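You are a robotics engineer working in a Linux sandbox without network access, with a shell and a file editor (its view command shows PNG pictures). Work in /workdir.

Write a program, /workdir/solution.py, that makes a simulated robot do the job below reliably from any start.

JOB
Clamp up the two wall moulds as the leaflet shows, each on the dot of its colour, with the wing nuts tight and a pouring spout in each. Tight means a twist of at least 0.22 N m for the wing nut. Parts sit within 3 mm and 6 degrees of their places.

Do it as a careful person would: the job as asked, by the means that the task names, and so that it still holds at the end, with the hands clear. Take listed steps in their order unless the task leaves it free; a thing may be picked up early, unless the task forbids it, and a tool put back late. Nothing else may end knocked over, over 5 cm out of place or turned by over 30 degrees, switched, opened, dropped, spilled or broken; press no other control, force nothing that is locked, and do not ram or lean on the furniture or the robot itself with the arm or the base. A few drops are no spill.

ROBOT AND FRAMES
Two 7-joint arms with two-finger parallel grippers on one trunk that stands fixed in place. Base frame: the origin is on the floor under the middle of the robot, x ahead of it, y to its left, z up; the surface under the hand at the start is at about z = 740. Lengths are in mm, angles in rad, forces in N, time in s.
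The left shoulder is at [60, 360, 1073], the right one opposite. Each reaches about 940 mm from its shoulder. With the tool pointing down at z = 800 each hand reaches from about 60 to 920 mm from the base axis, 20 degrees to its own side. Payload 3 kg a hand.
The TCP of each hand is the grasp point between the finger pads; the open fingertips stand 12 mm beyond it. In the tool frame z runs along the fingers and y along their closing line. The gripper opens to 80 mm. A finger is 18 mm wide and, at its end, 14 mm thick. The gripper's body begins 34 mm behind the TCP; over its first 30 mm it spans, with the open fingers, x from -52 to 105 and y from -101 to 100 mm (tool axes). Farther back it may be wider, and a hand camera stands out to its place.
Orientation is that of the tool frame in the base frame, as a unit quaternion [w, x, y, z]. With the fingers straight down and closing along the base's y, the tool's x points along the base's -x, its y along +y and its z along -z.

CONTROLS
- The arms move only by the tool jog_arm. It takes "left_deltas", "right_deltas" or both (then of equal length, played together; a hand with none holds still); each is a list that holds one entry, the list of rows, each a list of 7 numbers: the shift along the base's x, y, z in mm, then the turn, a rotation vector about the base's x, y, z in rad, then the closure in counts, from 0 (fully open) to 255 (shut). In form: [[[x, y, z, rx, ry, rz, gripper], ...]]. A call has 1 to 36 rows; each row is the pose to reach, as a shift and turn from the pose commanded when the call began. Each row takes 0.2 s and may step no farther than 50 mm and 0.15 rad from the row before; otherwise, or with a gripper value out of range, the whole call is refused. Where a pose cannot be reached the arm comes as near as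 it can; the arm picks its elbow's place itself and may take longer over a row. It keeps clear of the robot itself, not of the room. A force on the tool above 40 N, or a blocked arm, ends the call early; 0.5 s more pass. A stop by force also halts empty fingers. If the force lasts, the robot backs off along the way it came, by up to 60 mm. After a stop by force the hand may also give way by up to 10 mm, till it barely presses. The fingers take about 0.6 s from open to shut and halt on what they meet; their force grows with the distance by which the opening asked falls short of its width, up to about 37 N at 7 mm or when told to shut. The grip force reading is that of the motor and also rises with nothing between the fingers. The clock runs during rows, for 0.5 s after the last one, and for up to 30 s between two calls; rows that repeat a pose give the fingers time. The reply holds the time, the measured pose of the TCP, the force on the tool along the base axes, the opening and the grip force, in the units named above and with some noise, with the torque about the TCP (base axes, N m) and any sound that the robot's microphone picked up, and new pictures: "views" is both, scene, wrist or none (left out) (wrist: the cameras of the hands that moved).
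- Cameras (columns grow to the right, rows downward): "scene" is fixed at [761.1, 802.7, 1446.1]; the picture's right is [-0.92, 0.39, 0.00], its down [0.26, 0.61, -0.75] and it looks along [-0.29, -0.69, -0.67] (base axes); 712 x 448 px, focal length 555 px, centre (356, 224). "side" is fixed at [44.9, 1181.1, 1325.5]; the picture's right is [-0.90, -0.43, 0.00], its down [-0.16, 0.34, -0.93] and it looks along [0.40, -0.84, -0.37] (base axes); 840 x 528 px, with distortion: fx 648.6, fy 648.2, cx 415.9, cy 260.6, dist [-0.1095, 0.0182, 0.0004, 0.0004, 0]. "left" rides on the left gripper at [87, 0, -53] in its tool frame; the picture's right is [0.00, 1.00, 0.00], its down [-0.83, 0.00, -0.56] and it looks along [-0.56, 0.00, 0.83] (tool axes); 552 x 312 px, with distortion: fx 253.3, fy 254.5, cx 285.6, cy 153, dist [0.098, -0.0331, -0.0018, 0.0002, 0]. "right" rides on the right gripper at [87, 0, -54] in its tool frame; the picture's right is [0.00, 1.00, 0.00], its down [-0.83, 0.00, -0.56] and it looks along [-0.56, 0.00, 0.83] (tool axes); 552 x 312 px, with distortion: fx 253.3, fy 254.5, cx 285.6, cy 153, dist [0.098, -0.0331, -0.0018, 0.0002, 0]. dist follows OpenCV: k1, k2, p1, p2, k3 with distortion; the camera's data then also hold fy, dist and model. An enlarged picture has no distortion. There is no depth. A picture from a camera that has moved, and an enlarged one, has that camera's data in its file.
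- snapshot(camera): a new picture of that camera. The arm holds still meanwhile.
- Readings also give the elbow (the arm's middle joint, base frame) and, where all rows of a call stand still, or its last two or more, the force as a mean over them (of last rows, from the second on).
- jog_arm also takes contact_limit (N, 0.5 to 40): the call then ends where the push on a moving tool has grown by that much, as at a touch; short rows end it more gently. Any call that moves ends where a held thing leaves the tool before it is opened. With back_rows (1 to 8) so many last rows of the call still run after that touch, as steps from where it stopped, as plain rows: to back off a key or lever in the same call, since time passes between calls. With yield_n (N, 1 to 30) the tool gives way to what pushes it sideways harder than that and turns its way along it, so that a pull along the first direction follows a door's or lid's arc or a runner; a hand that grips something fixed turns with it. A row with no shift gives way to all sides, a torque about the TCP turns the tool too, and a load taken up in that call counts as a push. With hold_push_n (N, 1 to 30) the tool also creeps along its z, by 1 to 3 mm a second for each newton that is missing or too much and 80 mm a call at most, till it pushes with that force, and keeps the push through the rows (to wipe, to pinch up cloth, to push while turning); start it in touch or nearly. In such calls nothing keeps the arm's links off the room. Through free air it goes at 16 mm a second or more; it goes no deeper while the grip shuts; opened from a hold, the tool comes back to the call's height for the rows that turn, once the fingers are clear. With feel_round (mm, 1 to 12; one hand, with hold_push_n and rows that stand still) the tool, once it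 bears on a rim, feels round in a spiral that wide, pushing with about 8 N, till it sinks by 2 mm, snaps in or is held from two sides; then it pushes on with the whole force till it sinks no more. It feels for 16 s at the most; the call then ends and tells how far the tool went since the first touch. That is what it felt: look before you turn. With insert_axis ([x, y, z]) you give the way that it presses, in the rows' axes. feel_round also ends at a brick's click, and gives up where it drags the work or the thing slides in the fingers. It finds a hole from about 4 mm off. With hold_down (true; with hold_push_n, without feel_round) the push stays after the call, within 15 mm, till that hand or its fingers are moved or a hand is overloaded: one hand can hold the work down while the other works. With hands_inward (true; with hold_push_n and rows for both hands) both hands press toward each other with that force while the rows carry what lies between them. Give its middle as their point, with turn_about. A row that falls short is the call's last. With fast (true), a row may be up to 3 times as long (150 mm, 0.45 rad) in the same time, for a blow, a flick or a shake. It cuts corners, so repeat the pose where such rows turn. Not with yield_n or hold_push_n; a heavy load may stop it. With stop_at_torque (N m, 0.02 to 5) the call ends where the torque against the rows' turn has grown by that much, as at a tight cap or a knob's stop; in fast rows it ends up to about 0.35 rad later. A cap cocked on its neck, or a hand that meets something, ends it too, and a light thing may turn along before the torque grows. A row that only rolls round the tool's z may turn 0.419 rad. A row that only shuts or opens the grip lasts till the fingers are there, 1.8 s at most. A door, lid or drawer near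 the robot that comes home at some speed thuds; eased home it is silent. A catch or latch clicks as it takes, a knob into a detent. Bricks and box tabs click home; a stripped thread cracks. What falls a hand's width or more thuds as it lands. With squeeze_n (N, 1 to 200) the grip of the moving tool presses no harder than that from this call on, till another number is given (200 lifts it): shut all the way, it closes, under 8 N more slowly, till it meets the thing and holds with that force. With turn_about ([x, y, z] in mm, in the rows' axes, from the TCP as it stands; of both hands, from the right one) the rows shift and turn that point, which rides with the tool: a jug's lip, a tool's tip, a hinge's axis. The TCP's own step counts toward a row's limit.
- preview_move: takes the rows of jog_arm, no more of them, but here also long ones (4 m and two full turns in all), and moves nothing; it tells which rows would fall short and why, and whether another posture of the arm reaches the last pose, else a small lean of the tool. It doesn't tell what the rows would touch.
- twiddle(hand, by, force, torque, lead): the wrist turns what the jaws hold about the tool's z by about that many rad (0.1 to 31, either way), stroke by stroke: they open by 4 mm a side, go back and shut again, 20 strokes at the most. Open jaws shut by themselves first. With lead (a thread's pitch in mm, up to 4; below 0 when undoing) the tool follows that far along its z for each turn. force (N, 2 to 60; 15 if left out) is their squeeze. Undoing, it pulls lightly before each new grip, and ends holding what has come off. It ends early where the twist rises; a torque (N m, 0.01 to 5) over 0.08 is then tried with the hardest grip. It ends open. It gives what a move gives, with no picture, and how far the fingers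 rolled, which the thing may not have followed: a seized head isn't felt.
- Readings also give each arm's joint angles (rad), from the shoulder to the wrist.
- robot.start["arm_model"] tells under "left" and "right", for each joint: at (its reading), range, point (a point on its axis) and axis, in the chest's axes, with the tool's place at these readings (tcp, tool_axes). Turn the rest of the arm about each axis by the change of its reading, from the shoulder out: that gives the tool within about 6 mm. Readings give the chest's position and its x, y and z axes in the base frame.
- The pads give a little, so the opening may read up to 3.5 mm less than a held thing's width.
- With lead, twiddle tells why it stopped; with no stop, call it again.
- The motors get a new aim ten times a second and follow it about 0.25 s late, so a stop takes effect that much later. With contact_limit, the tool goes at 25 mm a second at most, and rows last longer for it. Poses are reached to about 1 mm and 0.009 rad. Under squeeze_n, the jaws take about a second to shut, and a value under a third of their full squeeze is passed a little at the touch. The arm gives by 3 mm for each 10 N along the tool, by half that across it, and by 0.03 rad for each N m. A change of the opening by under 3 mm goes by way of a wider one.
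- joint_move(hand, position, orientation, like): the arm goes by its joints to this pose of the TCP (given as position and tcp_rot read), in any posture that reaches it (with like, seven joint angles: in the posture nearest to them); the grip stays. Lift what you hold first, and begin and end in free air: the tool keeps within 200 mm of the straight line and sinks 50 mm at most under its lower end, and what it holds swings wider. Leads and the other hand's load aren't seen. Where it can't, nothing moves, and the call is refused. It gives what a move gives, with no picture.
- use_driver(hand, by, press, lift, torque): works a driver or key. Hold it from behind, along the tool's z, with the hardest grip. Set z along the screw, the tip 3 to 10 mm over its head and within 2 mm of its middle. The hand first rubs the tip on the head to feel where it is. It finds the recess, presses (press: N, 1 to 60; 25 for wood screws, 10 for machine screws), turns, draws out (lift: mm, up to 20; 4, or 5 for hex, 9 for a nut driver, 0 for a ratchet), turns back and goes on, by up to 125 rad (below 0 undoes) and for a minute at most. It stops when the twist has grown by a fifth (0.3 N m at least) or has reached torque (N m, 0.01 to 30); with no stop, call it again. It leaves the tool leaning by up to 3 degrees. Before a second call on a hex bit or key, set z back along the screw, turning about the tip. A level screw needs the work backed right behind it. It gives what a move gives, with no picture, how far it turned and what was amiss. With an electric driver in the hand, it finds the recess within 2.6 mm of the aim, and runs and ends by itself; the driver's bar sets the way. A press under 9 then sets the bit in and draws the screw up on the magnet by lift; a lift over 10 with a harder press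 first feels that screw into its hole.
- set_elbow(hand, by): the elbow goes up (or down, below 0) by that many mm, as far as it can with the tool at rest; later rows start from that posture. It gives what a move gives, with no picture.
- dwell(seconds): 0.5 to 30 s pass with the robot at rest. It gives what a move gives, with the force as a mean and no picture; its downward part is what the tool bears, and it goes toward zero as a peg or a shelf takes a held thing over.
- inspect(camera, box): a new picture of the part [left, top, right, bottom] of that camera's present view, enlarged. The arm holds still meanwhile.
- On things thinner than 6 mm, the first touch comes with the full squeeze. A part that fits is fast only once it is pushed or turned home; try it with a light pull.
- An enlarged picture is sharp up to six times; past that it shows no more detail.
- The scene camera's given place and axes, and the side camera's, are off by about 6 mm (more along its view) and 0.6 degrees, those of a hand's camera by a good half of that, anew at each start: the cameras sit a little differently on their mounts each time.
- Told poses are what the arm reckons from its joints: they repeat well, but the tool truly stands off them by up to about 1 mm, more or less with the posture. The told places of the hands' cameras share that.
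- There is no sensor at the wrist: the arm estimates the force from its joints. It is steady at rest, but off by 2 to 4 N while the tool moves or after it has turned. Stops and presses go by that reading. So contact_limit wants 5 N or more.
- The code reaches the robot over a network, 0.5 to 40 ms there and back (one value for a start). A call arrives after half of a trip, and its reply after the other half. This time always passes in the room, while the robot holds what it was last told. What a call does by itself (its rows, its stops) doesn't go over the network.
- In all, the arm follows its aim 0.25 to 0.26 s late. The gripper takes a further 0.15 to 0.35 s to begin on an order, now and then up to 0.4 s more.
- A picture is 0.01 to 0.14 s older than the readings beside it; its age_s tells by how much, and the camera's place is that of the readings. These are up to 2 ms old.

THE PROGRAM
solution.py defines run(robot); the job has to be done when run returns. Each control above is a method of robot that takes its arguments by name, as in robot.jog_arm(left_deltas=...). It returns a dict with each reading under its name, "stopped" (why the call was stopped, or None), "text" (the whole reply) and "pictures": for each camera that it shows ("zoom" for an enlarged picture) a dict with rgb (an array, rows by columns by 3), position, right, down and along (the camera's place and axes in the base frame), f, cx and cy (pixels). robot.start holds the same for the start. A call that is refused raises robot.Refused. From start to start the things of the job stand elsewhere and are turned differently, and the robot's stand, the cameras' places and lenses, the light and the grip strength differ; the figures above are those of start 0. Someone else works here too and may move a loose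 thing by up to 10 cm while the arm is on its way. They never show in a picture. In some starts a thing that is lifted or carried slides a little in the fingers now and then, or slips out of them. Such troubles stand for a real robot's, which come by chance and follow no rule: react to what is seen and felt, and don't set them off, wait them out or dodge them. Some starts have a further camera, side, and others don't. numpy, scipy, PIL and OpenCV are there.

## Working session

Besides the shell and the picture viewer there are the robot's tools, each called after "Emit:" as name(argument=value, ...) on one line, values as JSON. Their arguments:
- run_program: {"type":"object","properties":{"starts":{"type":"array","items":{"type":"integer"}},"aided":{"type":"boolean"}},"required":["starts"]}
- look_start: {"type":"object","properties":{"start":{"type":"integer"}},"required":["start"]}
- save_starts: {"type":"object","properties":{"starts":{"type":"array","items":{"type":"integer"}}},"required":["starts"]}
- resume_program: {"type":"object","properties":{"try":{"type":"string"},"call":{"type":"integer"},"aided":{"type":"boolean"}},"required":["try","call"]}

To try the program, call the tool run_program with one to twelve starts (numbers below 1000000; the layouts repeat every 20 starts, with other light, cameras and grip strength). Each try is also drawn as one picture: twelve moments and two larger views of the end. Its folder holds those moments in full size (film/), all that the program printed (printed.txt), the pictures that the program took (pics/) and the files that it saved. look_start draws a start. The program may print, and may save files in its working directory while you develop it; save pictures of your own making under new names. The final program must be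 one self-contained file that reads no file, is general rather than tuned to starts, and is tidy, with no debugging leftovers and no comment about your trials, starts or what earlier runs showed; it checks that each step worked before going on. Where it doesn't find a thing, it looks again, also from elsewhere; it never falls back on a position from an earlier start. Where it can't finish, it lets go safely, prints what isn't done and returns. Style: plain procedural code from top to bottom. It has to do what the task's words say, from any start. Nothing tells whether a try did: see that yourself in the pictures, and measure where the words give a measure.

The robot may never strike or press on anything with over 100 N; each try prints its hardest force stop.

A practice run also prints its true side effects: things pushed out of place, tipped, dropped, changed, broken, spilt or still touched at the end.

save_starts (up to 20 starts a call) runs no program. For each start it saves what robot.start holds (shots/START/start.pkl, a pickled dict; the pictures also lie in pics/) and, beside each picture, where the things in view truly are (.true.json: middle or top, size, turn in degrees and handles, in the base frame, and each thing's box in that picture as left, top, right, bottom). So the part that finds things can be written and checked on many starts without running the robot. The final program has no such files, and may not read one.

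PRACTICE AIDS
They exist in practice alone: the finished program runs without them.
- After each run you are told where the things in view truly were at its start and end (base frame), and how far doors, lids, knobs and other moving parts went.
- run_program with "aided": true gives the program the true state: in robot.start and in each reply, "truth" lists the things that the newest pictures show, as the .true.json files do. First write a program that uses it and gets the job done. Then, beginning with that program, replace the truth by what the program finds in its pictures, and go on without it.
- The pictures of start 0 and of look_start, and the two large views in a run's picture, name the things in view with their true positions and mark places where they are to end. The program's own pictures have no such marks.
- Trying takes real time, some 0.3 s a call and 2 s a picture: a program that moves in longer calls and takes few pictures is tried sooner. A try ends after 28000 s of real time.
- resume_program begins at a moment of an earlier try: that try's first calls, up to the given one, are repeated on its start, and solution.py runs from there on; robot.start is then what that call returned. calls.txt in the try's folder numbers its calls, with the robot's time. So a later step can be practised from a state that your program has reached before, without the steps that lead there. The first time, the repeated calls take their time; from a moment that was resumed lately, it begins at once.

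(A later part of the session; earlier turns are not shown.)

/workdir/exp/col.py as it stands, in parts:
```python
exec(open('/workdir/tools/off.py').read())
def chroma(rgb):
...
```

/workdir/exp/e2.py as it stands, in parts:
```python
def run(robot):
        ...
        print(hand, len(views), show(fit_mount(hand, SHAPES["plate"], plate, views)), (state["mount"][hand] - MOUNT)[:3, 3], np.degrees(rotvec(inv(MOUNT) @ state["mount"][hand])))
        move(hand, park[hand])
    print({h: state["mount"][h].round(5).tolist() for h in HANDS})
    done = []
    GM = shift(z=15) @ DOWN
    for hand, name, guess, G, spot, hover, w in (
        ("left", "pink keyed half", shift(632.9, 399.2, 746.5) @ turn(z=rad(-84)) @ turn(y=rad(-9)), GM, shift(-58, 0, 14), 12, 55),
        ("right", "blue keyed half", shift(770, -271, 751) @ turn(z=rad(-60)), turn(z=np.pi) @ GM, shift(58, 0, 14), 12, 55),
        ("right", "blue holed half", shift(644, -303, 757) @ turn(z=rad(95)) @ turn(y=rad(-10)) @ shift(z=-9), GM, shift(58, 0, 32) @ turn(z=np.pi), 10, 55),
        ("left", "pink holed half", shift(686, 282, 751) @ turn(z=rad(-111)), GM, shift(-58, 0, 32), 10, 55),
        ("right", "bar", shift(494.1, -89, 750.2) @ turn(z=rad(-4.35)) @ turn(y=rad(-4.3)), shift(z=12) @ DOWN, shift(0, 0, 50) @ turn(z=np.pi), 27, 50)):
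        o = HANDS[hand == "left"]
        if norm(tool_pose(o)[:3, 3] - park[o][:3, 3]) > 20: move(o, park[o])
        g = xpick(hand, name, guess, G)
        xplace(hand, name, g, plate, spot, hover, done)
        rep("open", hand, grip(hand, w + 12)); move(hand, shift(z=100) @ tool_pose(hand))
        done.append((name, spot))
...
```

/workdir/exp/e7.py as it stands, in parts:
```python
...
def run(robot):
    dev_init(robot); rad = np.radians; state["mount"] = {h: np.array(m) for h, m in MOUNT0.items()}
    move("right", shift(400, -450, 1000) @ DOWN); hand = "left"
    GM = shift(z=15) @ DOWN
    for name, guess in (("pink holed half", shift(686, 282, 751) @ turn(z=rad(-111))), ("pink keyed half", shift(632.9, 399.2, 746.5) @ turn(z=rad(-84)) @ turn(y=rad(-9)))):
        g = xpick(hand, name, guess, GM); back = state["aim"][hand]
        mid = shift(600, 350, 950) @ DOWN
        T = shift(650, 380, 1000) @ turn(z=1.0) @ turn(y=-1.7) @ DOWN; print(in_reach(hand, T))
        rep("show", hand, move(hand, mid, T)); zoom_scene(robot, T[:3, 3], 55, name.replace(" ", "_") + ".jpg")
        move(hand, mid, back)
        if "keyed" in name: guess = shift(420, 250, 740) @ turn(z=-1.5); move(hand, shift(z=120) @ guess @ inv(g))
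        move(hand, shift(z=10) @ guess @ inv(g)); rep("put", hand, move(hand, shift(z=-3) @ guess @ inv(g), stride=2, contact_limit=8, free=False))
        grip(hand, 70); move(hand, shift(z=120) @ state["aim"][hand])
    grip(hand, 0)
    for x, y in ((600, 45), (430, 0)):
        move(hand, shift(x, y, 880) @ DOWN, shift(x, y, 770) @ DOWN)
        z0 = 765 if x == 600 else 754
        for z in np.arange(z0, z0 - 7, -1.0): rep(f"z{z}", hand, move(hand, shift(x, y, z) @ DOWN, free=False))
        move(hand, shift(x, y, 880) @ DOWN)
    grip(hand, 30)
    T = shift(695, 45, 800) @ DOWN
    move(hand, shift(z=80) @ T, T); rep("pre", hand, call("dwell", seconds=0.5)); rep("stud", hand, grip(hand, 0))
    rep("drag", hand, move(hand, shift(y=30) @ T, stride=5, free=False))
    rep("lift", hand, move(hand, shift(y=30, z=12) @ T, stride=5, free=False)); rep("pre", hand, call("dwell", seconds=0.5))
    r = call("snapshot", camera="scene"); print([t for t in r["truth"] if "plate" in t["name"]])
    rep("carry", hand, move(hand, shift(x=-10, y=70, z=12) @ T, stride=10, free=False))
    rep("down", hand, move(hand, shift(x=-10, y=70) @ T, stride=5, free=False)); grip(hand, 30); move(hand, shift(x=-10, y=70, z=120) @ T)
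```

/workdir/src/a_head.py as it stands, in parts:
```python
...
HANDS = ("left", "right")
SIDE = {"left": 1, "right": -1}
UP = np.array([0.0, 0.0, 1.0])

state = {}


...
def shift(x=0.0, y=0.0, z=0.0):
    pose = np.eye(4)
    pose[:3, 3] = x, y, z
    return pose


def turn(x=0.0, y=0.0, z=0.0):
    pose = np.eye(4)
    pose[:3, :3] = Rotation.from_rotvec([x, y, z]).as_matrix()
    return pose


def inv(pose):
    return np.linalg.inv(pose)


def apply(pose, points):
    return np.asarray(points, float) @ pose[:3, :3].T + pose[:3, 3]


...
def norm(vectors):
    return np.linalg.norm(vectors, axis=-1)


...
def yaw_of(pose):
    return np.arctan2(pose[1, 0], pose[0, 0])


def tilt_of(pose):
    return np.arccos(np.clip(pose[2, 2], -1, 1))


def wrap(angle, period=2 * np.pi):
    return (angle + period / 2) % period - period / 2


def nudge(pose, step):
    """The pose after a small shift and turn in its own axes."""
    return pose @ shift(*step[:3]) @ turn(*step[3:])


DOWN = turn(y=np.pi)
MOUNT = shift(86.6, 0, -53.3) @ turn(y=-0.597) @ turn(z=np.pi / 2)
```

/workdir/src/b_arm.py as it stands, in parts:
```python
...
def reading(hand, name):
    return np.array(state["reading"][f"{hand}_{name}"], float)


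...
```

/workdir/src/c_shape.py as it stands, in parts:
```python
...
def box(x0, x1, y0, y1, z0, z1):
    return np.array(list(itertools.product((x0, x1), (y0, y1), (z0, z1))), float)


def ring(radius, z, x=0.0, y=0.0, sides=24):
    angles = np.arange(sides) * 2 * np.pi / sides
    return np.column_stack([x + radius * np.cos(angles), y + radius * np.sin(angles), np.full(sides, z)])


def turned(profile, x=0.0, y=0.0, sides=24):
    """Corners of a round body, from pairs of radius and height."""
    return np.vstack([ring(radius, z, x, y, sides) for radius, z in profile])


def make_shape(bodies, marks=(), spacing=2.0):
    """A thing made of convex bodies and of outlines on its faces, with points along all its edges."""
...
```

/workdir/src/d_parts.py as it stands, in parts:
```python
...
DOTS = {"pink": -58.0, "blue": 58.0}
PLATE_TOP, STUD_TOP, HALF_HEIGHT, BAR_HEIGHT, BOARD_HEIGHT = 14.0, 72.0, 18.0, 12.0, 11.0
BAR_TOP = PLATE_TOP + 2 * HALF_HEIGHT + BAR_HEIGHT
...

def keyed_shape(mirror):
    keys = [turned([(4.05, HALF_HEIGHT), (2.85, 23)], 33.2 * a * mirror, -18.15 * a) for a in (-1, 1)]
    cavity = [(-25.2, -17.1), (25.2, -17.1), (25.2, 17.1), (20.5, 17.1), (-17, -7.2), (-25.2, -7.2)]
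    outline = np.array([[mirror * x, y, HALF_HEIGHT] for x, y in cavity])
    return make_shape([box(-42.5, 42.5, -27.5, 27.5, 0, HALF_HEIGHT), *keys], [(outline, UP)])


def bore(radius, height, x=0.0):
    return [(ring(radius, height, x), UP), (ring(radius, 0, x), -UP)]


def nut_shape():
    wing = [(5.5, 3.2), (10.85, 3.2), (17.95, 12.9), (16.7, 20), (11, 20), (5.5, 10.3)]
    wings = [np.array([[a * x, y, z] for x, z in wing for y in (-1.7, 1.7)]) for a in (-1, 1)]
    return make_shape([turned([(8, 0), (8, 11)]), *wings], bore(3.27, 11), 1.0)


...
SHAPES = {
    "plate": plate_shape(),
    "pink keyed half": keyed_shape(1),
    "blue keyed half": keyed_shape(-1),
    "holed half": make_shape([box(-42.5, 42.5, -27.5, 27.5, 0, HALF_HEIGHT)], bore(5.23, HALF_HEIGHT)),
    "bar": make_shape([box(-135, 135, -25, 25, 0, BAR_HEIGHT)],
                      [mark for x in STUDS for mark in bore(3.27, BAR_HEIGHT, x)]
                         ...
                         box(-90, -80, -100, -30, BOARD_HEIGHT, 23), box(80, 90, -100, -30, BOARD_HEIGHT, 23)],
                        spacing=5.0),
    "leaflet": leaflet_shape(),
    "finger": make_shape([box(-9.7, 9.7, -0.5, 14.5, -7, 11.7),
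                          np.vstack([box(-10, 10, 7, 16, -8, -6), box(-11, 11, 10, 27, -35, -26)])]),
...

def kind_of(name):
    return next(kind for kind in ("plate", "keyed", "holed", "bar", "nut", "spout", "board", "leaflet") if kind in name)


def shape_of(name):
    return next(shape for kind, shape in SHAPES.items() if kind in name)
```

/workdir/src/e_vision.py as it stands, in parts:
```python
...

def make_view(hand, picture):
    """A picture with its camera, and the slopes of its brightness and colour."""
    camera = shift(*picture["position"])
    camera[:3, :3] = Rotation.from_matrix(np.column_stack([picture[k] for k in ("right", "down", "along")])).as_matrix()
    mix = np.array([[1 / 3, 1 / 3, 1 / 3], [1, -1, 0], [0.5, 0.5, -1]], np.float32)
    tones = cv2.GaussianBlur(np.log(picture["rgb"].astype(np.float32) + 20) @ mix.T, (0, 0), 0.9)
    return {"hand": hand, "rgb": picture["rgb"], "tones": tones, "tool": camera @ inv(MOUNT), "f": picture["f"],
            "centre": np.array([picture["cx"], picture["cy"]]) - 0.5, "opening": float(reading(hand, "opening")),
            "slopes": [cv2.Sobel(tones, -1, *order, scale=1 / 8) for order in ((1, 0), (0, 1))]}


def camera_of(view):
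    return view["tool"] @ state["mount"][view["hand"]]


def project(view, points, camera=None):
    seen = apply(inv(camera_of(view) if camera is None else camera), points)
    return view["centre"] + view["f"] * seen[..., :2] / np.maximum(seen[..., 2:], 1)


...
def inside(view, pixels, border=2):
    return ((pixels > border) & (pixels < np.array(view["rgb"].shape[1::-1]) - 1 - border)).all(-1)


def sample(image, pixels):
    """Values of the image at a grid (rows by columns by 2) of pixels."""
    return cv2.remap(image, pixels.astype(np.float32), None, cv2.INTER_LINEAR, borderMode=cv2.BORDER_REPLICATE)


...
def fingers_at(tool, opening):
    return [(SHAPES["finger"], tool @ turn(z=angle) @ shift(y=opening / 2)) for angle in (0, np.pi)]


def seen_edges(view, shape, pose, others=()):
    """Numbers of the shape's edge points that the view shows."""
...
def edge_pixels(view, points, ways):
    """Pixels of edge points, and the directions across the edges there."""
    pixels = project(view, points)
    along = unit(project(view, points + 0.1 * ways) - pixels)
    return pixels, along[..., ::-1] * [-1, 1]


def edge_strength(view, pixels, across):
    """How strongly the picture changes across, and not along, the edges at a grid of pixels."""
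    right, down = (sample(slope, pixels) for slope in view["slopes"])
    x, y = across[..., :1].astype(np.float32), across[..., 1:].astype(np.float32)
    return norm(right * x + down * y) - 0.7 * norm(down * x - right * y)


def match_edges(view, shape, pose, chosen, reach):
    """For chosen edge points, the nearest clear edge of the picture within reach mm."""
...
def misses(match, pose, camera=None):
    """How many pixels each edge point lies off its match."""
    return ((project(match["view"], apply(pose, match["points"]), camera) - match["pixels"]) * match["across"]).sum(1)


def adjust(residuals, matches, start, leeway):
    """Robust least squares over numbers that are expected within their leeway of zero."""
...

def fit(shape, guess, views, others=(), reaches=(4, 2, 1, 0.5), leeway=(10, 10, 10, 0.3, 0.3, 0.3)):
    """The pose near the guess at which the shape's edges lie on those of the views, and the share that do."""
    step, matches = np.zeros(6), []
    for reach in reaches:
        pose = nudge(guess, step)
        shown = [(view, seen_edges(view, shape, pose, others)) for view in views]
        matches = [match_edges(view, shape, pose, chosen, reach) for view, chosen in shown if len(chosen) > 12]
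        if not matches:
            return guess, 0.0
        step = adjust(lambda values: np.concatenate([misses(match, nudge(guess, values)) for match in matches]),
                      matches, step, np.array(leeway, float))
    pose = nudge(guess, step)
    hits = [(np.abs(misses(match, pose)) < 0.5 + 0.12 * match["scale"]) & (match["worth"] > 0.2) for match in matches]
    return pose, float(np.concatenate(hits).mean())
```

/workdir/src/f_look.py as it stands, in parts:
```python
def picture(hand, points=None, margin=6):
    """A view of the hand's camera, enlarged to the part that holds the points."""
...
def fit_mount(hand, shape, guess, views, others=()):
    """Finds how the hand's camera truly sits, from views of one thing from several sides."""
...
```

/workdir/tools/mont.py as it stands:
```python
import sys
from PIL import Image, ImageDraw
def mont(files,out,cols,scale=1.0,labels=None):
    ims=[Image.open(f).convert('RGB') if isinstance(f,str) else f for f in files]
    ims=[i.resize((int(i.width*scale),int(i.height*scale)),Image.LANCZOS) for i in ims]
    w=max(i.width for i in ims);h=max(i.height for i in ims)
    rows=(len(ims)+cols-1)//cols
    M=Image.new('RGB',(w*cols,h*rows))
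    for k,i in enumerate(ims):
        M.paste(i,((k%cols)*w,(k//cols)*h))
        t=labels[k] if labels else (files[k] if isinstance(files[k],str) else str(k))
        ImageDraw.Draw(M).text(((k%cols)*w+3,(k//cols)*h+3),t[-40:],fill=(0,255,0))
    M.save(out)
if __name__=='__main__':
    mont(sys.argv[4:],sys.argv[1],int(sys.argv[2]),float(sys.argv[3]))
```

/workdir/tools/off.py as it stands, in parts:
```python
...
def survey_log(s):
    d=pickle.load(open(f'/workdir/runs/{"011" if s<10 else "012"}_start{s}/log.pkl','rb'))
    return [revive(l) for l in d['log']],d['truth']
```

View /workdir/view/a.png

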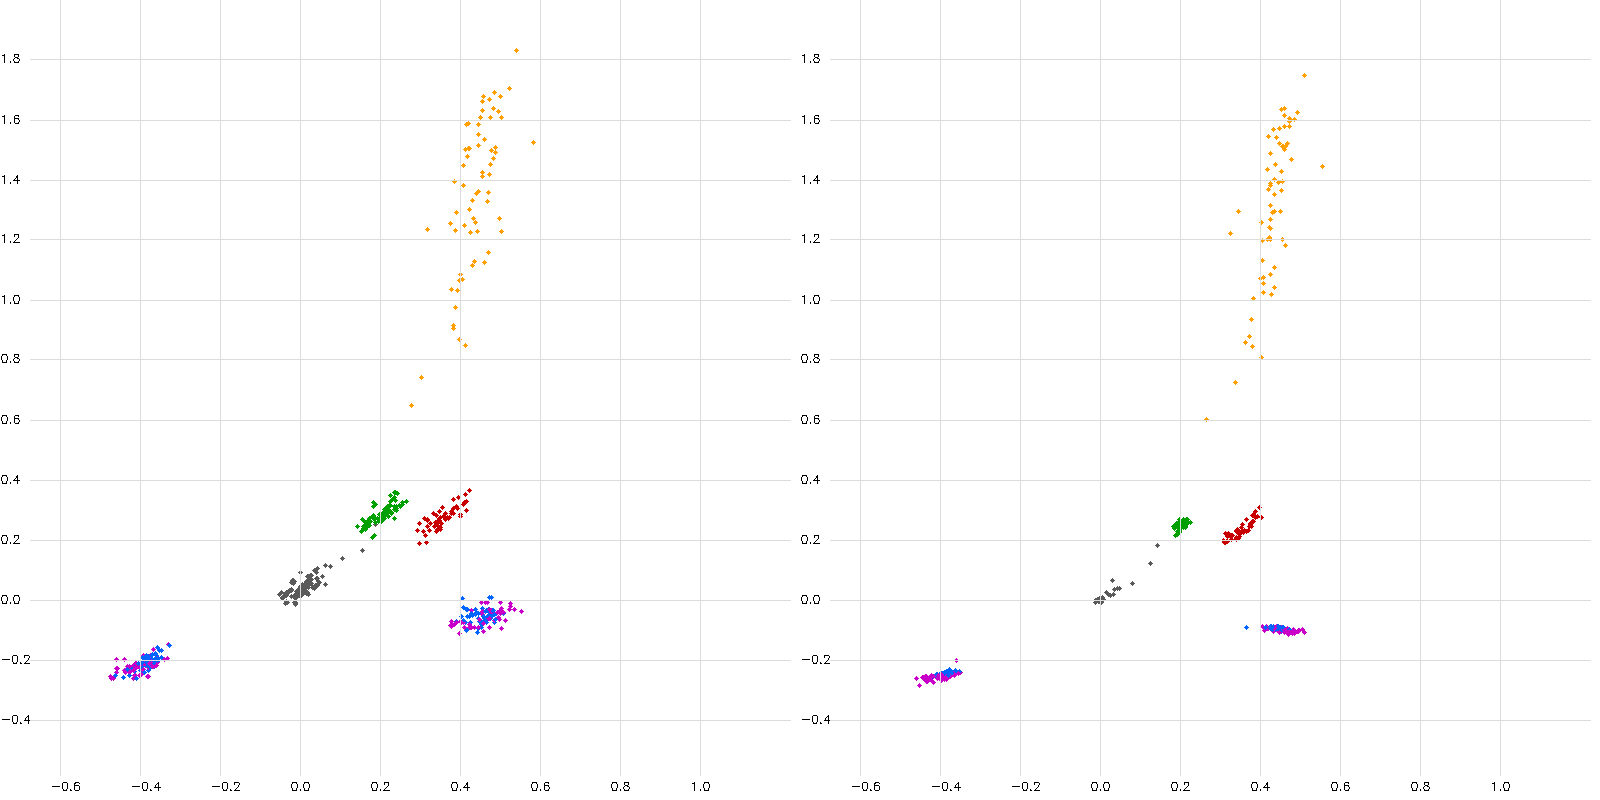

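```bash
cd /workdir && python - <<'E'
import re
s=open('src/d_parts.py').read()
s=s.replace('''def keyed_shape(mirror):
    keys = [turned([(4.05, HALF_HEIGHT), (2.85, 23)], 33.2 * a * mirror, -18.15 * a) for a in (-1, 1)]
''','''def keyed_shape(mirror):
    keys = [turned([(4.05, HALF_HEIGHT), (2.85, 23)], mirror * x, y) for x, y in KEYS]
''')
s=s.replace('''PLATE_TOP, STUD_TOP,''','''KEYS = ((33.2, -18.15), (-33.2, 18.15))
PLATE_TOP, STUD_TOP,''',1)
s=s.replace('''def nut_shape():''','''def holed_shape(mirror):
    sockets = [(ring(4.6, 0, mirror * x, y), -UP) for x, y in KEYS]
    return make_shape([box(-42.5, 42.5, -27.5, 27.5, 0, HALF_HEIGHT)], bore(5.23, HALF_HEIGHT) + sockets)


def nut_shape():''')
s=s.replace('''    "holed half": make_shape([box(-42.5, 42.5, -27.5, 27.5, 0, HALF_HEIGHT)], bore(5.23, HALF_HEIGHT)),
''','''    "pink holed half": holed_shape(1),
    "blue holed half": holed_shape(-1),
''')
s=s.replace("-7, 11.7)","-7, 12.4)")
s=s.replace('''

def kind_of(name):''','''
# The ways in which a part can lie on a level surface, the upright one first.
ATTITUDES = {
    "half": [turn(y=angle) for angle in (0, np.pi, np.pi / 2, -np.pi / 2)],
    "bar": [turn()],
    "nut": [turn(x=angle) for angle in (0, np.pi / 2, 2.18, np.pi)] + [turn(x=1.6) @ turn(z=z) for z in (-0.36, 0.36)],
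    "spout": [turn(x=angle) for angle in (0, 1.22, np.pi)],
}


def kind_of(name):''')
s=s.replace('("plate", "keyed", "holed", "bar",','("plate", "half", "bar",')
s+='''

def resting(name, attitude, place):
    """The pose of a part that lies in this attitude with its middle over a place of a level surface."""
    corners = apply(attitude, shape_of(name)["corners"])
    low, high = corners.min(0), corners.max(0)
    return shift(*place) @ shift(*-(low + high)[:2] / 2, -low[2]) @ attitude


def middle_of(name, pose):
    corners = shape_of(name)["corners"]
    return apply(pose, (corners.min(0) + corners.max(0)) / 2)
'''
open('src/d_parts.py','w').write(s)

s=open('src/e_vision.py').read()
a=s.index('def make_view'); b=s.index('def camera_of')
s=s[:a]+'''def slopes_of(rgb, blur=0.9):
    """How brightness and colour change to the right and downward."""
    mix = np.array([[1 / 3, 1 / 3, 1 / 3], [1, -1, 0], [0.5, 0.5, -1]], np.float32)
    tones = cv2.GaussianBlur(np.log(rgb.astype(np.float32) + 20) @ mix.T, (0, 0), blur)
    return [cv2.Sobel(tones, -1, *order, scale=1 / 8) for order in ((1, 0), (0, 1))]


def make_view(hand, picture):
    camera = shift(*picture["position"])
    camera[:3, :3] = Rotation.from_matrix(np.column_stack([picture[k] for k in ("right", "down", "along")])).as_matrix()
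    return {"hand": hand, "rgb": picture["rgb"], "slopes": slopes_of(picture["rgb"]), "tool": camera @ inv(MOUNT),
            "f": picture["f"], "centre": np.array([picture["cx"], picture["cy"]]) - 0.5,
            "opening": float(reading(hand, "opening"))}


def coarse(view, point, grain):
    """The view shrunk till a pixel covers grain mm at the point."""
    scale = min(1.0, float(norm(point - camera_of(view)[:3, 3]) / view["f"] / grain))
    rgb = cv2.resize(view["rgb"], None, fx=scale, fy=scale, interpolation=cv2.INTER_AREA)
    return {**view, "rgb": rgb, "slopes": slopes_of(rgb), "f": scale * view["f"],
            "centre": scale * (view["centre"] + 0.5) - 0.5}


'''+s[b:]
a=s.index('def fit(')
s=s[:a]+'''def fit(shape, guess, views, others=(), reaches=(4, 2, 1, 0.5), leeway=(10, 10, 10, 0.3, 0.3, 0.3)):
    """The pose near the guess at which the shape's edges lie on those of the views, and which of them do."""
    step, matches = np.zeros(6), []
    for reach in reaches:
        pose = nudge(guess, step)
        shown = [(view, seen_edges(view, shape, pose, others)) for view in views]
        matches = [match_edges(view, shape, pose, chosen, reach) for view, chosen in shown if len(chosen) > 12]
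        if not matches:
            return guess, np.zeros(1, bool)
        step = adjust(lambda values: np.concatenate([misses(match, nudge(guess, values)) for match in matches]),
                      matches, step, np.array(leeway, float))
    pose = nudge(guess, step)
    hits = [(np.abs(misses(match, pose)) < 0.5 + 0.12 * match["scale"]) & (match["worth"] > 0.2) for match in matches]
    return pose, np.concatenate(hits)


def merit(found):
    """Edge points of a fit that the pictures bear out, less those that they do not."""
    return (found[1] - 0.4).sum()


def best_fit(shape, guesses, offsets, views, others=(), grain=1.0, count=6):
    """The best fit that starts from one of the guesses, shifted by one of the offsets."""
    view = coarse(views[0], guesses[0][:3, 3], grain)
    ranked = []
    for guess in guesses:
        chosen = seen_edges(view, shape, guess, others)
        if len(chosen) > 12:
            points = apply(guess, shape["points"][chosen])
            across = edge_pixels(view, points, shape["ways"][chosen] @ guess[:3, :3].T)[1]
            strength = np.maximum(edge_strength(view, project(view, points + offsets[:, None]), across), 0)
            scores = (strength / (strength + 0.04)).mean(1)
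            ranked.append((scores.max(), shift(*offsets[scores.argmax()]) @ guess))
    ranked.sort(key=lambda entry: -entry[0])
    fits = [fit(shape, start, views, others, (2.5 * grain, 1.5 * grain, grain, 0.5)) for _, start in ranked[:count]]
    return max(fits, key=merit, default=(guesses[0], np.zeros(1, bool)))
'''
open('src/e_vision.py','w').write(s)
s=open('src/a_head.py').read()
s=s.replace('''DOWN = turn(y=np.pi)''','''def grid(xs, ys, zs):
    return np.stack(np.meshgrid(xs, ys, zs, indexing="ij"), -1).astype(float)


def circle(count, whole=2 * np.pi):
    return np.arange(count) * whole / count


DOWN = turn(y=np.pi)''').replace('''UP = np.array([0.0, 0.0, 1.0])
''','''UP = np.array([0.0, 0.0, 1.0])
TABLE = 740.0
AREA_LOW, AREA_HIGH = np.array([200, -640]), np.array([1160, 720])
''')
open('src/a_head.py','w').write(s)
E
cat > src/g_find.py <<'E'


# ---------------------------------------------------------------- finding things in pictures

CELL = 4
CELLS = grid(*map(np.arange, AREA_LOW, AREA_HIGH, (CELL, CELL)), 0)[:, :, 0]
# Range of hue in degrees and of strength, for each material.
COLOURS = {"grey": (-181, 181, -1, 0.12), "pink": (-40, 10, 0.2, 9), "brown": (16, 42, 0.22, 9),
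           "amber": (55, 88, 0.65, 9), "blue": (-175, -115, 0.2, 9)}


def chroma(view):
    return -np.diff(np.log(cv2.blur(view["rgb"], (3, 3)).astype(np.float32) + 5), axis=2)


def colour_cast(views):
    """The tint that grey has in these views."""
    tints = np.concatenate([chroma(view)[::4, ::4].reshape(-1, 2) for view in views])
    cast = np.array([0.0, 0.03])
    for width in (0.14, 0.08):
        cast = np.median([cast, *tints[norm(tints - cast) < width]], 0)
    return cast


def covered(view, things):
    """The pixels of the view that the things cover."""
    mask = np.zeros(view["rgb"].shape[:2], np.uint8)
    for shape, pose in things:
        for solid in shape["solids"]:
            pixels = np.clip(project(view, apply(pose, solid["corners"])), -2e4, 2e4)
            cv2.fillConvexPoly(mask, cv2.convexHull(pixels.round().astype(np.int32)), 1)
    return mask


def colour_map(views, colour, height):
    """For each cell of the table, the share of the views that show the colour at that height above it."""
    low, high, weak, strong = COLOURS[colour]
    votes, voters = np.zeros((2, *CELLS.shape[:2]), np.float32)
    for view in views:
        tint = chroma(view) - state["cast"][view["hand"]]
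        hue = np.degrees(np.arctan2(tint[..., 1], tint[..., 0]))
        mask = (hue > low) & (hue < high) & (norm(tint) > weak) & (norm(tint) < strong)
        mask &= covered(view, things(["leaflet"])) == 0
        pixels = project(view, CELLS + (TABLE + height) * UP)
        votes += inside(view, pixels) * sample(cv2.blur(mask.astype(np.float32), (3, 3)), pixels)
        voters += inside(view, pixels)
    return votes / np.maximum(voters, 1)


def patches(marks, yaws, count, apart):
    """Level poses at which the marks (map, place along x, length, width) best lie on patches of their maps."""
    scores = np.zeros((len(yaws), *CELLS.shape[:2]), np.float32)
    for shares, x, length, width in marks:
        half = int((np.hypot(abs(x) + length / 2, width / 2) + 20) / CELL)
        steps = CELL * np.arange(-half, half + 1)
        for score, yaw in zip(scores, yaws):
            own = apply(shift(-x) @ turn(z=-yaw), grid(steps, steps, 0)[:, :, 0])
            out = (np.abs(own[..., :2]) - [length / 2, width / 2]).max(-1)
            body, rim = out <= 0, (out > 2) & (out < 12)
            kernel = (body / body.sum() - 0.6 * rim / rim.sum()) / len(marks)
            score += cv2.filter2D(shares, -1, kernel, borderType=cv2.BORDER_CONSTANT)
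    best, poses = scores.max(0), []
    while len(poses) < count and best.max() > 0.2:
        cell = np.unravel_index(best.argmax(), best.shape)
        poses.append(shift(*CELLS[cell]) @ turn(z=yaws[scores[:, cell[0], cell[1]].argmax()]))
        best[norm(CELLS - CELLS[cell]) < apart] = 0
    return poses


def things(names):
    """Shapes and poses of those of the named things whose poses are known."""
    return [(shape_of(name), state["poses"][name]) for name in names if name in state["poses"]]


def all_but(*names):
    return things(name for name in state["poses"] if name not in names)


def accept(name, fits, least=0.5):
    """Notes the best of the fits as the thing's pose if enough of its edges are seen."""
    good = [found for found in fits if found[1].mean() > least]
    if good:
        state["poses"][name] = max(good, key=merit)[0]
    return bool(good)


def find_furniture(views):
    """Finds the work board and the leaflet that stands behind it."""
    level = {"reaches": (16, 10, 6, 3, 2), "leeway": (20, 20, 0.3, 0.001, 0.001, 0.1)}
    grey = colour_map(views, "grey", 8)
    guesses = patches([(grey, 0, 660, 300)], circle(90, np.pi), 1, 0)
    fits = [fit(SHAPES["board"], shift(z=TABLE) @ guess @ turn(z=yaw), views, **level)
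            for guess in guesses for yaw in circle(2)]
    if accept("board", fits, 0.15):
        board = state["poses"]["board"]
        behind = apply(inv(board), CELLS)[..., 1]
        marks = [(grey * (behind > 158) * (behind < 250), 0, 425, 24)]
        guesses = patches(marks, yaw_of(board) + np.linspace(-0.1, 0.1, 11), 4, 12)
        accept("leaflet", [fit(SHAPES["leaflet"], guess @ shift(0, y, TABLE), views, **level)
                           for guess in guesses for y in (-12, -35)], 0.1)


def plate_guesses(views):
    """Poses of the plate that agree with the colours of its dots, or of what has been put on them."""
    if "bar" in state["placed"]:
        marks = [(colour_map(views, "brown", 70), 0, 270, 50)]
        guesses = [guess @ turn(z=yaw) for guess in patches(marks, circle(60, np.pi), 1, 0) for yaw in circle(2)]
    else:
        marks = [(colour_map(views, colour, 45), x, 85, 55) if f"{colour} keyed half" in state["placed"]
                 else (colour_map(views, colour, 22), x, 23, 23) for colour, x in DOTS.items()]
        guesses = patches(marks, circle(120), 3, 30)
    return [shift(z=TABLE + 8) @ guess for guess in guesses]


def find_flat_part(name, views):
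    """Finds a mould half or the bar by its colour and its edges."""
    colour, length, width = ("brown", 270, 50) if name == "bar" else (name.split()[0], 85, 55)
    taken = [pose for other, pose in state["poses"].items() if other.startswith(colour)]
    others, heights, fits = all_but(name, "board"), height_map(all_but(name)), []
    for patch in patches([(colour_map(views, colour, 25), 0, length, width)], circle(60, np.pi), 3, 45):
        under = apply(patch, grid(np.linspace(-0.4, 0.4, 25) * length, np.linspace(-0.4, 0.4, 5) * width, 0))
        place = [*patch[:2, 3], height_at(heights, under).mean() + 3]
        for attitude in ATTITUDES[kind_of(name)][:2]:
            for yaw in yaw_of(patch) + circle(2 if "keyed" in name else 1):
                guess = resting(name, turn(z=yaw) @ attitude, place)
                found = fit(shape_of(name), guess, views, others, (12, 8, 5, 3, 2, 1))
                if all(norm(found[0][:3, 3] - pose[:3, 3]) > 20 for pose in taken):
                    fits.append(found)
    accept(name, fits, 0.35)


def odd_spots(views, count):
    """Places where the views show crossing edges that no known thing accounts for, the plainest first."""
    known = all_but()
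    votes, voters = np.zeros((2, *CELLS.shape[:2]), np.float32)
    ground = height_at(cv2.erode(height_map(known), np.ones((9, 9))), CELLS)
    for view in views:
        weight = 1 - 0.7 * covered(view, all_but("board")).astype(np.float32)
        marks = [apply(pose, shape["points"][seen_edges(view, shape, pose)]) for shape, pose in known]
        for pixel in project(view, np.vstack(marks)).round().astype(int).tolist():
            cv2.circle(weight, pixel, 5, 0, -1)
        blind = things(["leaflet"]) + fingers_at(view["tool"], view["opening"])
        weight[cv2.dilate(covered(view, blind), np.ones((15, 15))) > 0] = 0
        right, down = slopes_of(view["rgb"], 1.3)
        xx, xy, yy = (cv2.GaussianBlur((a * b).sum(2) * weight, (0, 0), 8)
                      for a, b in ((right, right), (right, down), (down, down)))
        crossing = np.sqrt(np.maximum((xx + yy) / 2 - np.hypot((xx - yy) / 2, xy), 0))
        pixels = project(view, CELLS + (ground[..., None] + 10) * UP)
        votes += inside(view, pixels, 12) * sample(crossing, pixels)
        voters += inside(view, pixels, 12)
    score, spots = votes / np.maximum(voters, 1) * on_table(CELLS, 50), []
    while len(spots) < count and score.max() > 0.008:
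        cell = np.unravel_index(score.argmax(), score.shape)
        spots.append((CELLS[cell] + ground[cell] * UP, score.max()))
        score[norm(CELLS - CELLS[cell]) < 24] = 0
    return spots


def fit_small_part(name, place, views):
    """The best fit of a nut or a spout that lies in any way near the place."""
    kind = kind_of(name)
    guesses = [resting(name, turn(z=yaw) @ attitude, place) for attitude in ATTITUDES[kind]
               for yaw in (circle(24) if abs(attitude[2, 2]) < 0.99 else circle(12 if kind == "nut" else 1, np.pi))]
    steps = np.arange(-15, 15.1, 1.5)
    return best_fit(shape_of(name), guesses, grid(steps, steps, 0).reshape(-1, 3), views, all_but(name, "board"))
E
cat > src/h_room.py <<'E'


# ---------------------------------------------------------------- room to move

def height_map(standing):
    """The height of the table and of the things that stand on it, for each square mm."""
    heights = np.full(AREA_HIGH - AREA_LOW, TABLE, np.float32)
    for shape, pose in standing:
        for solid in shape["solids"]:
            corners = apply(pose, solid["corners"])[:, :2]
            low, high = np.clip([np.floor(corners.min(0)), np.ceil(corners.max(0))], AREA_LOW, AREA_HIGH).astype(int)
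            planes = solid["planes"] @ inv(pose)
            rising = planes[:, 2] >= 0
            cuts = -(grid(*map(np.arange, low, high), 0)[:, :, 0] @ planes[:, :3].T + planes[:, 3])
            cuts /= planes[:, 2] + np.where(rising, 1e-9, -1e-9)
            top, bottom = cuts[..., rising].min(-1), cuts[..., ~rising].max(-1)
            window = heights[tuple(map(slice, low - AREA_LOW, high - AREA_LOW))]
            window[...] = np.where(top > bottom, np.maximum(window, top), window)
    return heights


def height_at(heights, points):
    cells = np.clip((points[..., :2] - AREA_LOW + 0.5).astype(int), 0, AREA_HIGH - AREA_LOW - 1)
    return heights[cells[..., 0], cells[..., 1]]


def on_table(points, border=0.0):
    """Which points are over the part of the table round the board where the work is done."""
    own = apply(inv(state["poses"]["board"]), points)
    return (np.abs(own[..., :2]) < [580 - border, 400 - border]).all(-1)
E
cat > exp/det.py <<'E'
exec(open('/workdir/tools/off.py').read())
import time
for s in map(int,sys.argv[1:]):
    t0=time.time(); V,T=survey_log(s); W=[v for v in V if v['tag']=='wide']
    state.update(mount={h:MOUNT.copy() for h in HANDS},poses={},placed={},cast={h:colour_cast([v for v in W if v['hand']==h]) for h in HANDS})
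    _acc=globals().setdefault('_acc0',accept); Q={}
    def accept(name,fits,least=.5):
        Q[name]=[(round(f[1].mean(),2).item(),round(merit(f))) for f in sorted(fits,key=merit)[::-1][:3]]; return _acc(name,fits,least)
    find_furniture(W)
    accept('plate',[fit(SHAPES['plate'],g,W,reaches=(10,6,4,3,2)) for g in plate_guesses(W)],.2)
    # stand-in for the calibration: mounts from the true plate and board
    for h in HANDS: fit_mount(h,SHAPES['board'],state['poses']['board'],[v for v in W if v['hand']==h])
    for n in ('pink keyed half','blue keyed half','pink holed half','blue holed half','bar'): find_flat_part(n,W)
    Z=[v for v in V if v['tag']!='wide']
    def small(kind,places):
        k=0; hm=height_map(all_but())
        for p,sc in places:
            z=min(Z,key=lambda v:norm(v['c'][:2]-p[:2])); views=([z] if norm(z['c'][:2]-p[:2])<20 else [])+[v for v in W if inside(v,project(v,p),20)]
            if not views: continue
            f=fit_small_part(kind,p,views); ok=accept(f'{kind} {k}',[f],.4) if views[0] is z and kind in z['tag'] else False
            if ok: Q[f'{kind} {k}'].append(round(float(sc),3))
            else: print('    reject',kind,p,round(sc,3),round(f[1].mean(),2))
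            k+=ok
    hm=height_map(things(['board']))
    small('spout',[(np.r_[g[:2,3],height_at(hm,g[:3,3])],0) for g in patches([(colour_map(W,'amber',36),0,27,27)],[0],4,26)])
    small('nut',odd_spots(W,4))
    print('start',s,round(time.time()-t0,1))
    for n,P in state['poses'].items():
        c=middle_of(n,P); key={'half':'keyed' if 'keyed' in n else 'holed'}.get(kind_of(n),kind_of(n))
        C=[t for t in T if key in t['name']]
        if not C: print('  ',n,c,Q[n][:1]); continue
        t=min(C,key=lambda t:norm(c-t['centre'])); per=360 if key in('keyed','plate','board') else 180
        e=c-t['centre']; dy=wrap(np.degrees(yaw_of(P))-t['yaw'],per); dt=np.degrees(tilt_of(P))-t['tilt']
        if len(sys.argv)<4 or (norm(e)>5 and key!='leaflet') or (abs(dy)>4 and key!='spout') or abs(dt)>4 or key=='leaflet' or Q[n][0][0]<.45: print('  ',n,e.round(1),round(dy,1),round(dt,1),t['tilt'],Q[n])
    if len(state['poses'])!=13: print('   COUNT',list(state['poses']))
E
python exp/det.py 0 7
```

```text
    reject nut [548.    324.    777.406] 0.11 0.17
    reject nut [548.   256.   777.43] 0.105 0.23
start 0 28.7
   board [3.  0.7 1.1] 0.1 0.0 0 [(0.44, 72), (0.25, -265)]
   leaflet [912.648  24.766 872.494] [(0.46, 21)]
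   plate [2.7 0.5 0.8] 0.2 0.4 0 [(0.44, 174), (0.23, -715), (0.09, -913)]
   pink keyed half [  55.8 -119.4    3. ] -26.5 168.7 9 [(0.86, 206), (0.86, 206), (0.77, 154)]
   blue keyed half [2.7 0.7 1.1] 0.1 1.7 0 [(0.71, 272), (0.71, 159), (0.71, 159)]
   pink holed half [-51. 116.  -4.] 28.1 3.4 0 [(0.64, 65), (0.54, 45), (0.25, -62)]
   blue holed half [2.6 1.3 1.4] -0.7 -3.4 10 [(0.76, 72), (0.61, 52), (0.24, -52)]
   bar [ 2.3  0.6 -1.5] -0.4 0.3 4 [(0.94, 593), (0.55, 159), (0.52, 148)]
   spout 0 [ 2.1 -1.3 -1.5] 84.6 0.5 0 [(0.63, 83), 0.0]
   spout 1 [ 2.4  0.4 -0.9] 12.2 0.1 0 [(0.54, 67), 0.0]
   nut 0 [ 2.4  0.4 -1.2] -0.7 0.8 0 [(0.64, 170), 0.077]
   nut 1 [ 2.6  0.7 -1.5] 0.1 0.4 0 [(0.5, 128), 0.076]
   COUNT ['board', 'leaflet', 'plate', 'pink keyed half', 'blue keyed half', 'pink holed half', 'blue holed half', 'bar', 'spout 0', 'spout 1', 'nut 0', 'nut 1']
    reject nut [648.    320.    776.921] 0.134 0.27
    reject nut [648.    256.    776.894] 0.122 0.36
start 7 23.9
   board [2.4 1.7 0.4] 0.0 0.1 0 [(0.52, 205), (0.34, -97)]
   leaflet [1017.141   48.008  872.55 ] [(0.66, 66)]
   plate [ 2.9  2.1 -0.2] -0.0 1.0 0 [(0.42, 69), (0.19, -737), (0.1, -870)]
   pink keyed half [-144.4   16.5   -0.2] 141.1 178.2 0 [(0.69, 120), (0.68, 119), (0.54, 92)]
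   blue keyed half [ 118.1 -158.3   -5.6] 11.1 179.7 0 [(0.89, 451), (0.89, 451), (0.77, 261)]
   pink holed half [151.5 -25.8  -4.3] 37.3 2.5 0 [(0.67, 112), (0.57, 84), (0.21, -111)]
   blue holed half [-116.1  161.9   -0. ] -10.5 1.9 0 [(0.71, 153), (0.59, 114), (0.35, -16)]
   bar [ 1.8 -2.5  6.8] -0.3 -1.2 4 [(0.47, 100), (0.38, -28), (0.28, -177)]
   spout 0 [ 3.3 -3.8 -0.1] -53.2 -0.1 70 [(0.69, 158), 0.0]
   spout 1 [ 0.5  1.6 -0.6] 49.9 0.2 0 [(0.44, 35), 0.0]
   nut 0 [ 0.8  1.5 -1.5] 0.6 1.8 0 [(0.63, 169), 0.123]
   nut 1 [ 1.   0.7 -2.2] -0.7 1.1 0 [(0.65, 193), 0.081]
   COUNT ['board', 'leaflet', 'plate', 'pink keyed half', 'blue keyed half', 'pink holed half', 'blue holed half', 'bar', 'spout 0', 'spout 1', 'nut 0', 'nut 1']
```

```bash
cd /workdir && python - <<'E'
s=open('src/g_find.py').read()
a=s.index('def find_flat_part'); b=s.index('def odd_spots')
s=s[:a]+'''def find_flat_parts(names, colour, views):
    """Finds the mould halves of one colour, or the bar, and tells by their edges which is which."""
    length, width = np.ptp(shape_of(names[0])["corners"], axis=0)[:2]
    others, heights = all_but("board"), height_map(all_but())
    for patch in patches([(colour_map(views, colour, 25), 0, length, width)], circle(60, np.pi), 3, 45):
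        under = apply(patch, grid(np.linspace(-0.4, 0.4, 25) * length, np.linspace(-0.4, 0.4, 5) * width, 0))
        place = [*patch[:2, 3], height_at(heights, under).mean() + 3]
        fits = [(name, fit(shape_of(name), resting(name, turn(z=yaw) @ attitude, place), showing(views, place, -40),
                           others, (12, 8, 5, 3, 2, 1)))
                for name in missing(names) for attitude in ATTITUDES[kind_of(name)][:2]
                for yaw in yaw_of(patch) + circle(2 if "keyed" in name else 1)]
        if fits:
            name, found = max(fits, key=lambda entry: merit(entry[1]))
            if all(norm(middle_of(name, found[0]) - middle_of(name, pose)) > 15 for _, pose in things(names)):
                accept(name, [found], 0.35)


'''+s[b:]
s=s.replace('''def accept(''','''def missing(names):
    return [name for name in names if name not in state["poses"]]


def showing(views, point, border=20):
    return [view for view in views if inside(view, project(view, point), border)]


def accept(''')
open('src/g_find.py','w').write(s)
s=open('src/d_parts.py').read()
s=s.replace('''                        spacing=5.0),
    "leaflet"''','''                        [(ring(5.5, 37, x, -110), UP) for x in (-280, -210)], 5.0),
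    "leaflet"''')
open('src/d_parts.py','w').write(s)
s=open('exp/det.py').read()
s=s.replace("for n in ('pink keyed half','blue keyed half','pink holed half','blue holed half','bar'): find_flat_part(n,W)","for c in DOTS: find_flat_parts([c+' keyed half',c+' holed half'],c,W)\n    find_flat_parts(['bar'],'brown',W)")
open('exp/det.py','w').write(s)
E
OMP_NUM_THREADS=1 python -m cProfile -s cumtime exp/det.py 8 | cut -c1-150 | head -52
```

```text
    reject spout [924. 584. 740.] 0 0.25
    reject nut [ 768. -368.  740.] 0.027 0.42
start 8 21.1
   board [1.5 2.9 0.6] 0.2 0.0 0 [(0.45, 94), (0.27, -240)]
   leaflet [904.988  15.867 872.654] [(0.37, -11)]
   plate [0.8 3.2 0.5] 0.3 0.2 0 [(0.39, -65), (0.09, -970), (0.08, -1055)]
   pink keyed half [-1.4  0.3  0.5] 179.9 157.3 17 [(0.78, 91)]
   pink holed half [ 4.4  1.9 -3.7] -0.2 -1.8 12 [(0.55, 78)]
   blue keyed half [5.5 0.6 2. ] 0.1 4.7 0 [(0.75, 188)]
   blue holed half [ 6.5  0.4 -1.5] 0.2 3.4 0 [(0.59, 75)]
   bar [ 5.3  1.  -1. ] 0.1 3.8 0 [(0.62, 177)]
   spout 0 [ 0.7  2.5 -2.2] -1.2 0.2 0 [(0.46, 32), 0.0]
   spout 1 [5.1 1.6 0.7] 35.5 0.5 0 [(0.45, 36), 0.0]
   nut 0 [ 6.6  1.6 -1.6] -0.7 167.6 0 [(0.54, 85), 0.087]
   nut 1 [5.3 1.3 0.4] -0.7 3.9 0 [(0.47, 91), 0.048]
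   nut 2 [ 4.5  0.2 -4.2] -0.0 -0.6 125 [(0.62, 111), 0.037]
         4826595 function calls (4811495 primitive calls) in 21.915 seconds

   Ordered by: cumulative time

   ncalls  tottime  percall  cumtime  percall filename:lineno(function)
    401/1    0.005    0.000   21.917   21.917 {built-in method builtins.exec}
        1    0.001    0.001   21.917   21.917 det.py:1(<module>)
        2    0.000    0.000   12.273    6.137 det.py:16(small)
        7    0.002    0.000   12.197    1.742 g_find.py:167(fit_small_part)
        7    0.892    0.127   12.166    1.738 e_vision.py:155(best_fit)
       72    0.013    0.000    5.240    0.073 e_vision.py:134(fit)
     1674    1.359    0.001    4.853    0.003 e_vision.py:92(edge_strength)
     2067    0.129    0.000    4.532    0.002 e_vision.py:74(seen_edges)
   209007    4.513    0.000    4.513    0.000 {method 'reduce' of 'numpy.ufunc' objects}
     2067    1.176    0.001    3.696    0.002 e_vision.py:53(hidden)
    31630    1.763    0.000    3.666    0.000 e_vision.py:31(project)
        7    0.199    0.028    3.428    0.490 g_find.py:50(patches)
    38484    0.056    0.000    3.404    0.000 a_head.py:51(norm)
    38484    0.449    0.000    3.342    0.000 _linalg.py:2623(norm)
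        3    0.001    0.000    3.183    1.061 g_find.py:123(find_flat_parts)
      522    2.795    0.005    2.795    0.005 {filter2D}
      351    0.095    0.000    2.264    0.006 e_vision.py:121(adjust)
    98336    1.812    0.000    1.838    0.000 a_head.py:43(apply)
     7035    0.041    0.000    1.784    0.000 e_vision.py:143(<lambda>)
        1    0.001    0.001    1.768    1.768 g_find.py:111(plate_guesses)
        1    0.001    0.001    1.693    1.693 g_find.py:95(find_furniture)
    24955    0.092    0.000    1.422    0.000 e_vision.py:116(misses)
        7    0.226    0.032    1.394    0.199 g_find.py:35(colour_map)
       57    0.004    0.000    1.312    0.023 __init__.py:1(<module>)
   150149    0.091    0.000    1.253    0.000 {method 'sum' of 'numpy.ndarray' objects}
    68042    0.075    0.000    1.208    0.000 a_head.py:39(inv)
   150149    0.058    0.000    1.162    0.000 _methods.py:49(_sum)
    68042    0.500    0.000    1.122    0.000 _linalg.py:557(inv)
     3420    0.013    0.000    1.104    0.000 e_vision.py:48(sample)
     5022    0.006    0.000    1.055    0.000 e_vision.py:94(<genexpr>)
     3420    0.969    0.000    0.969    0.000 {remap}
```

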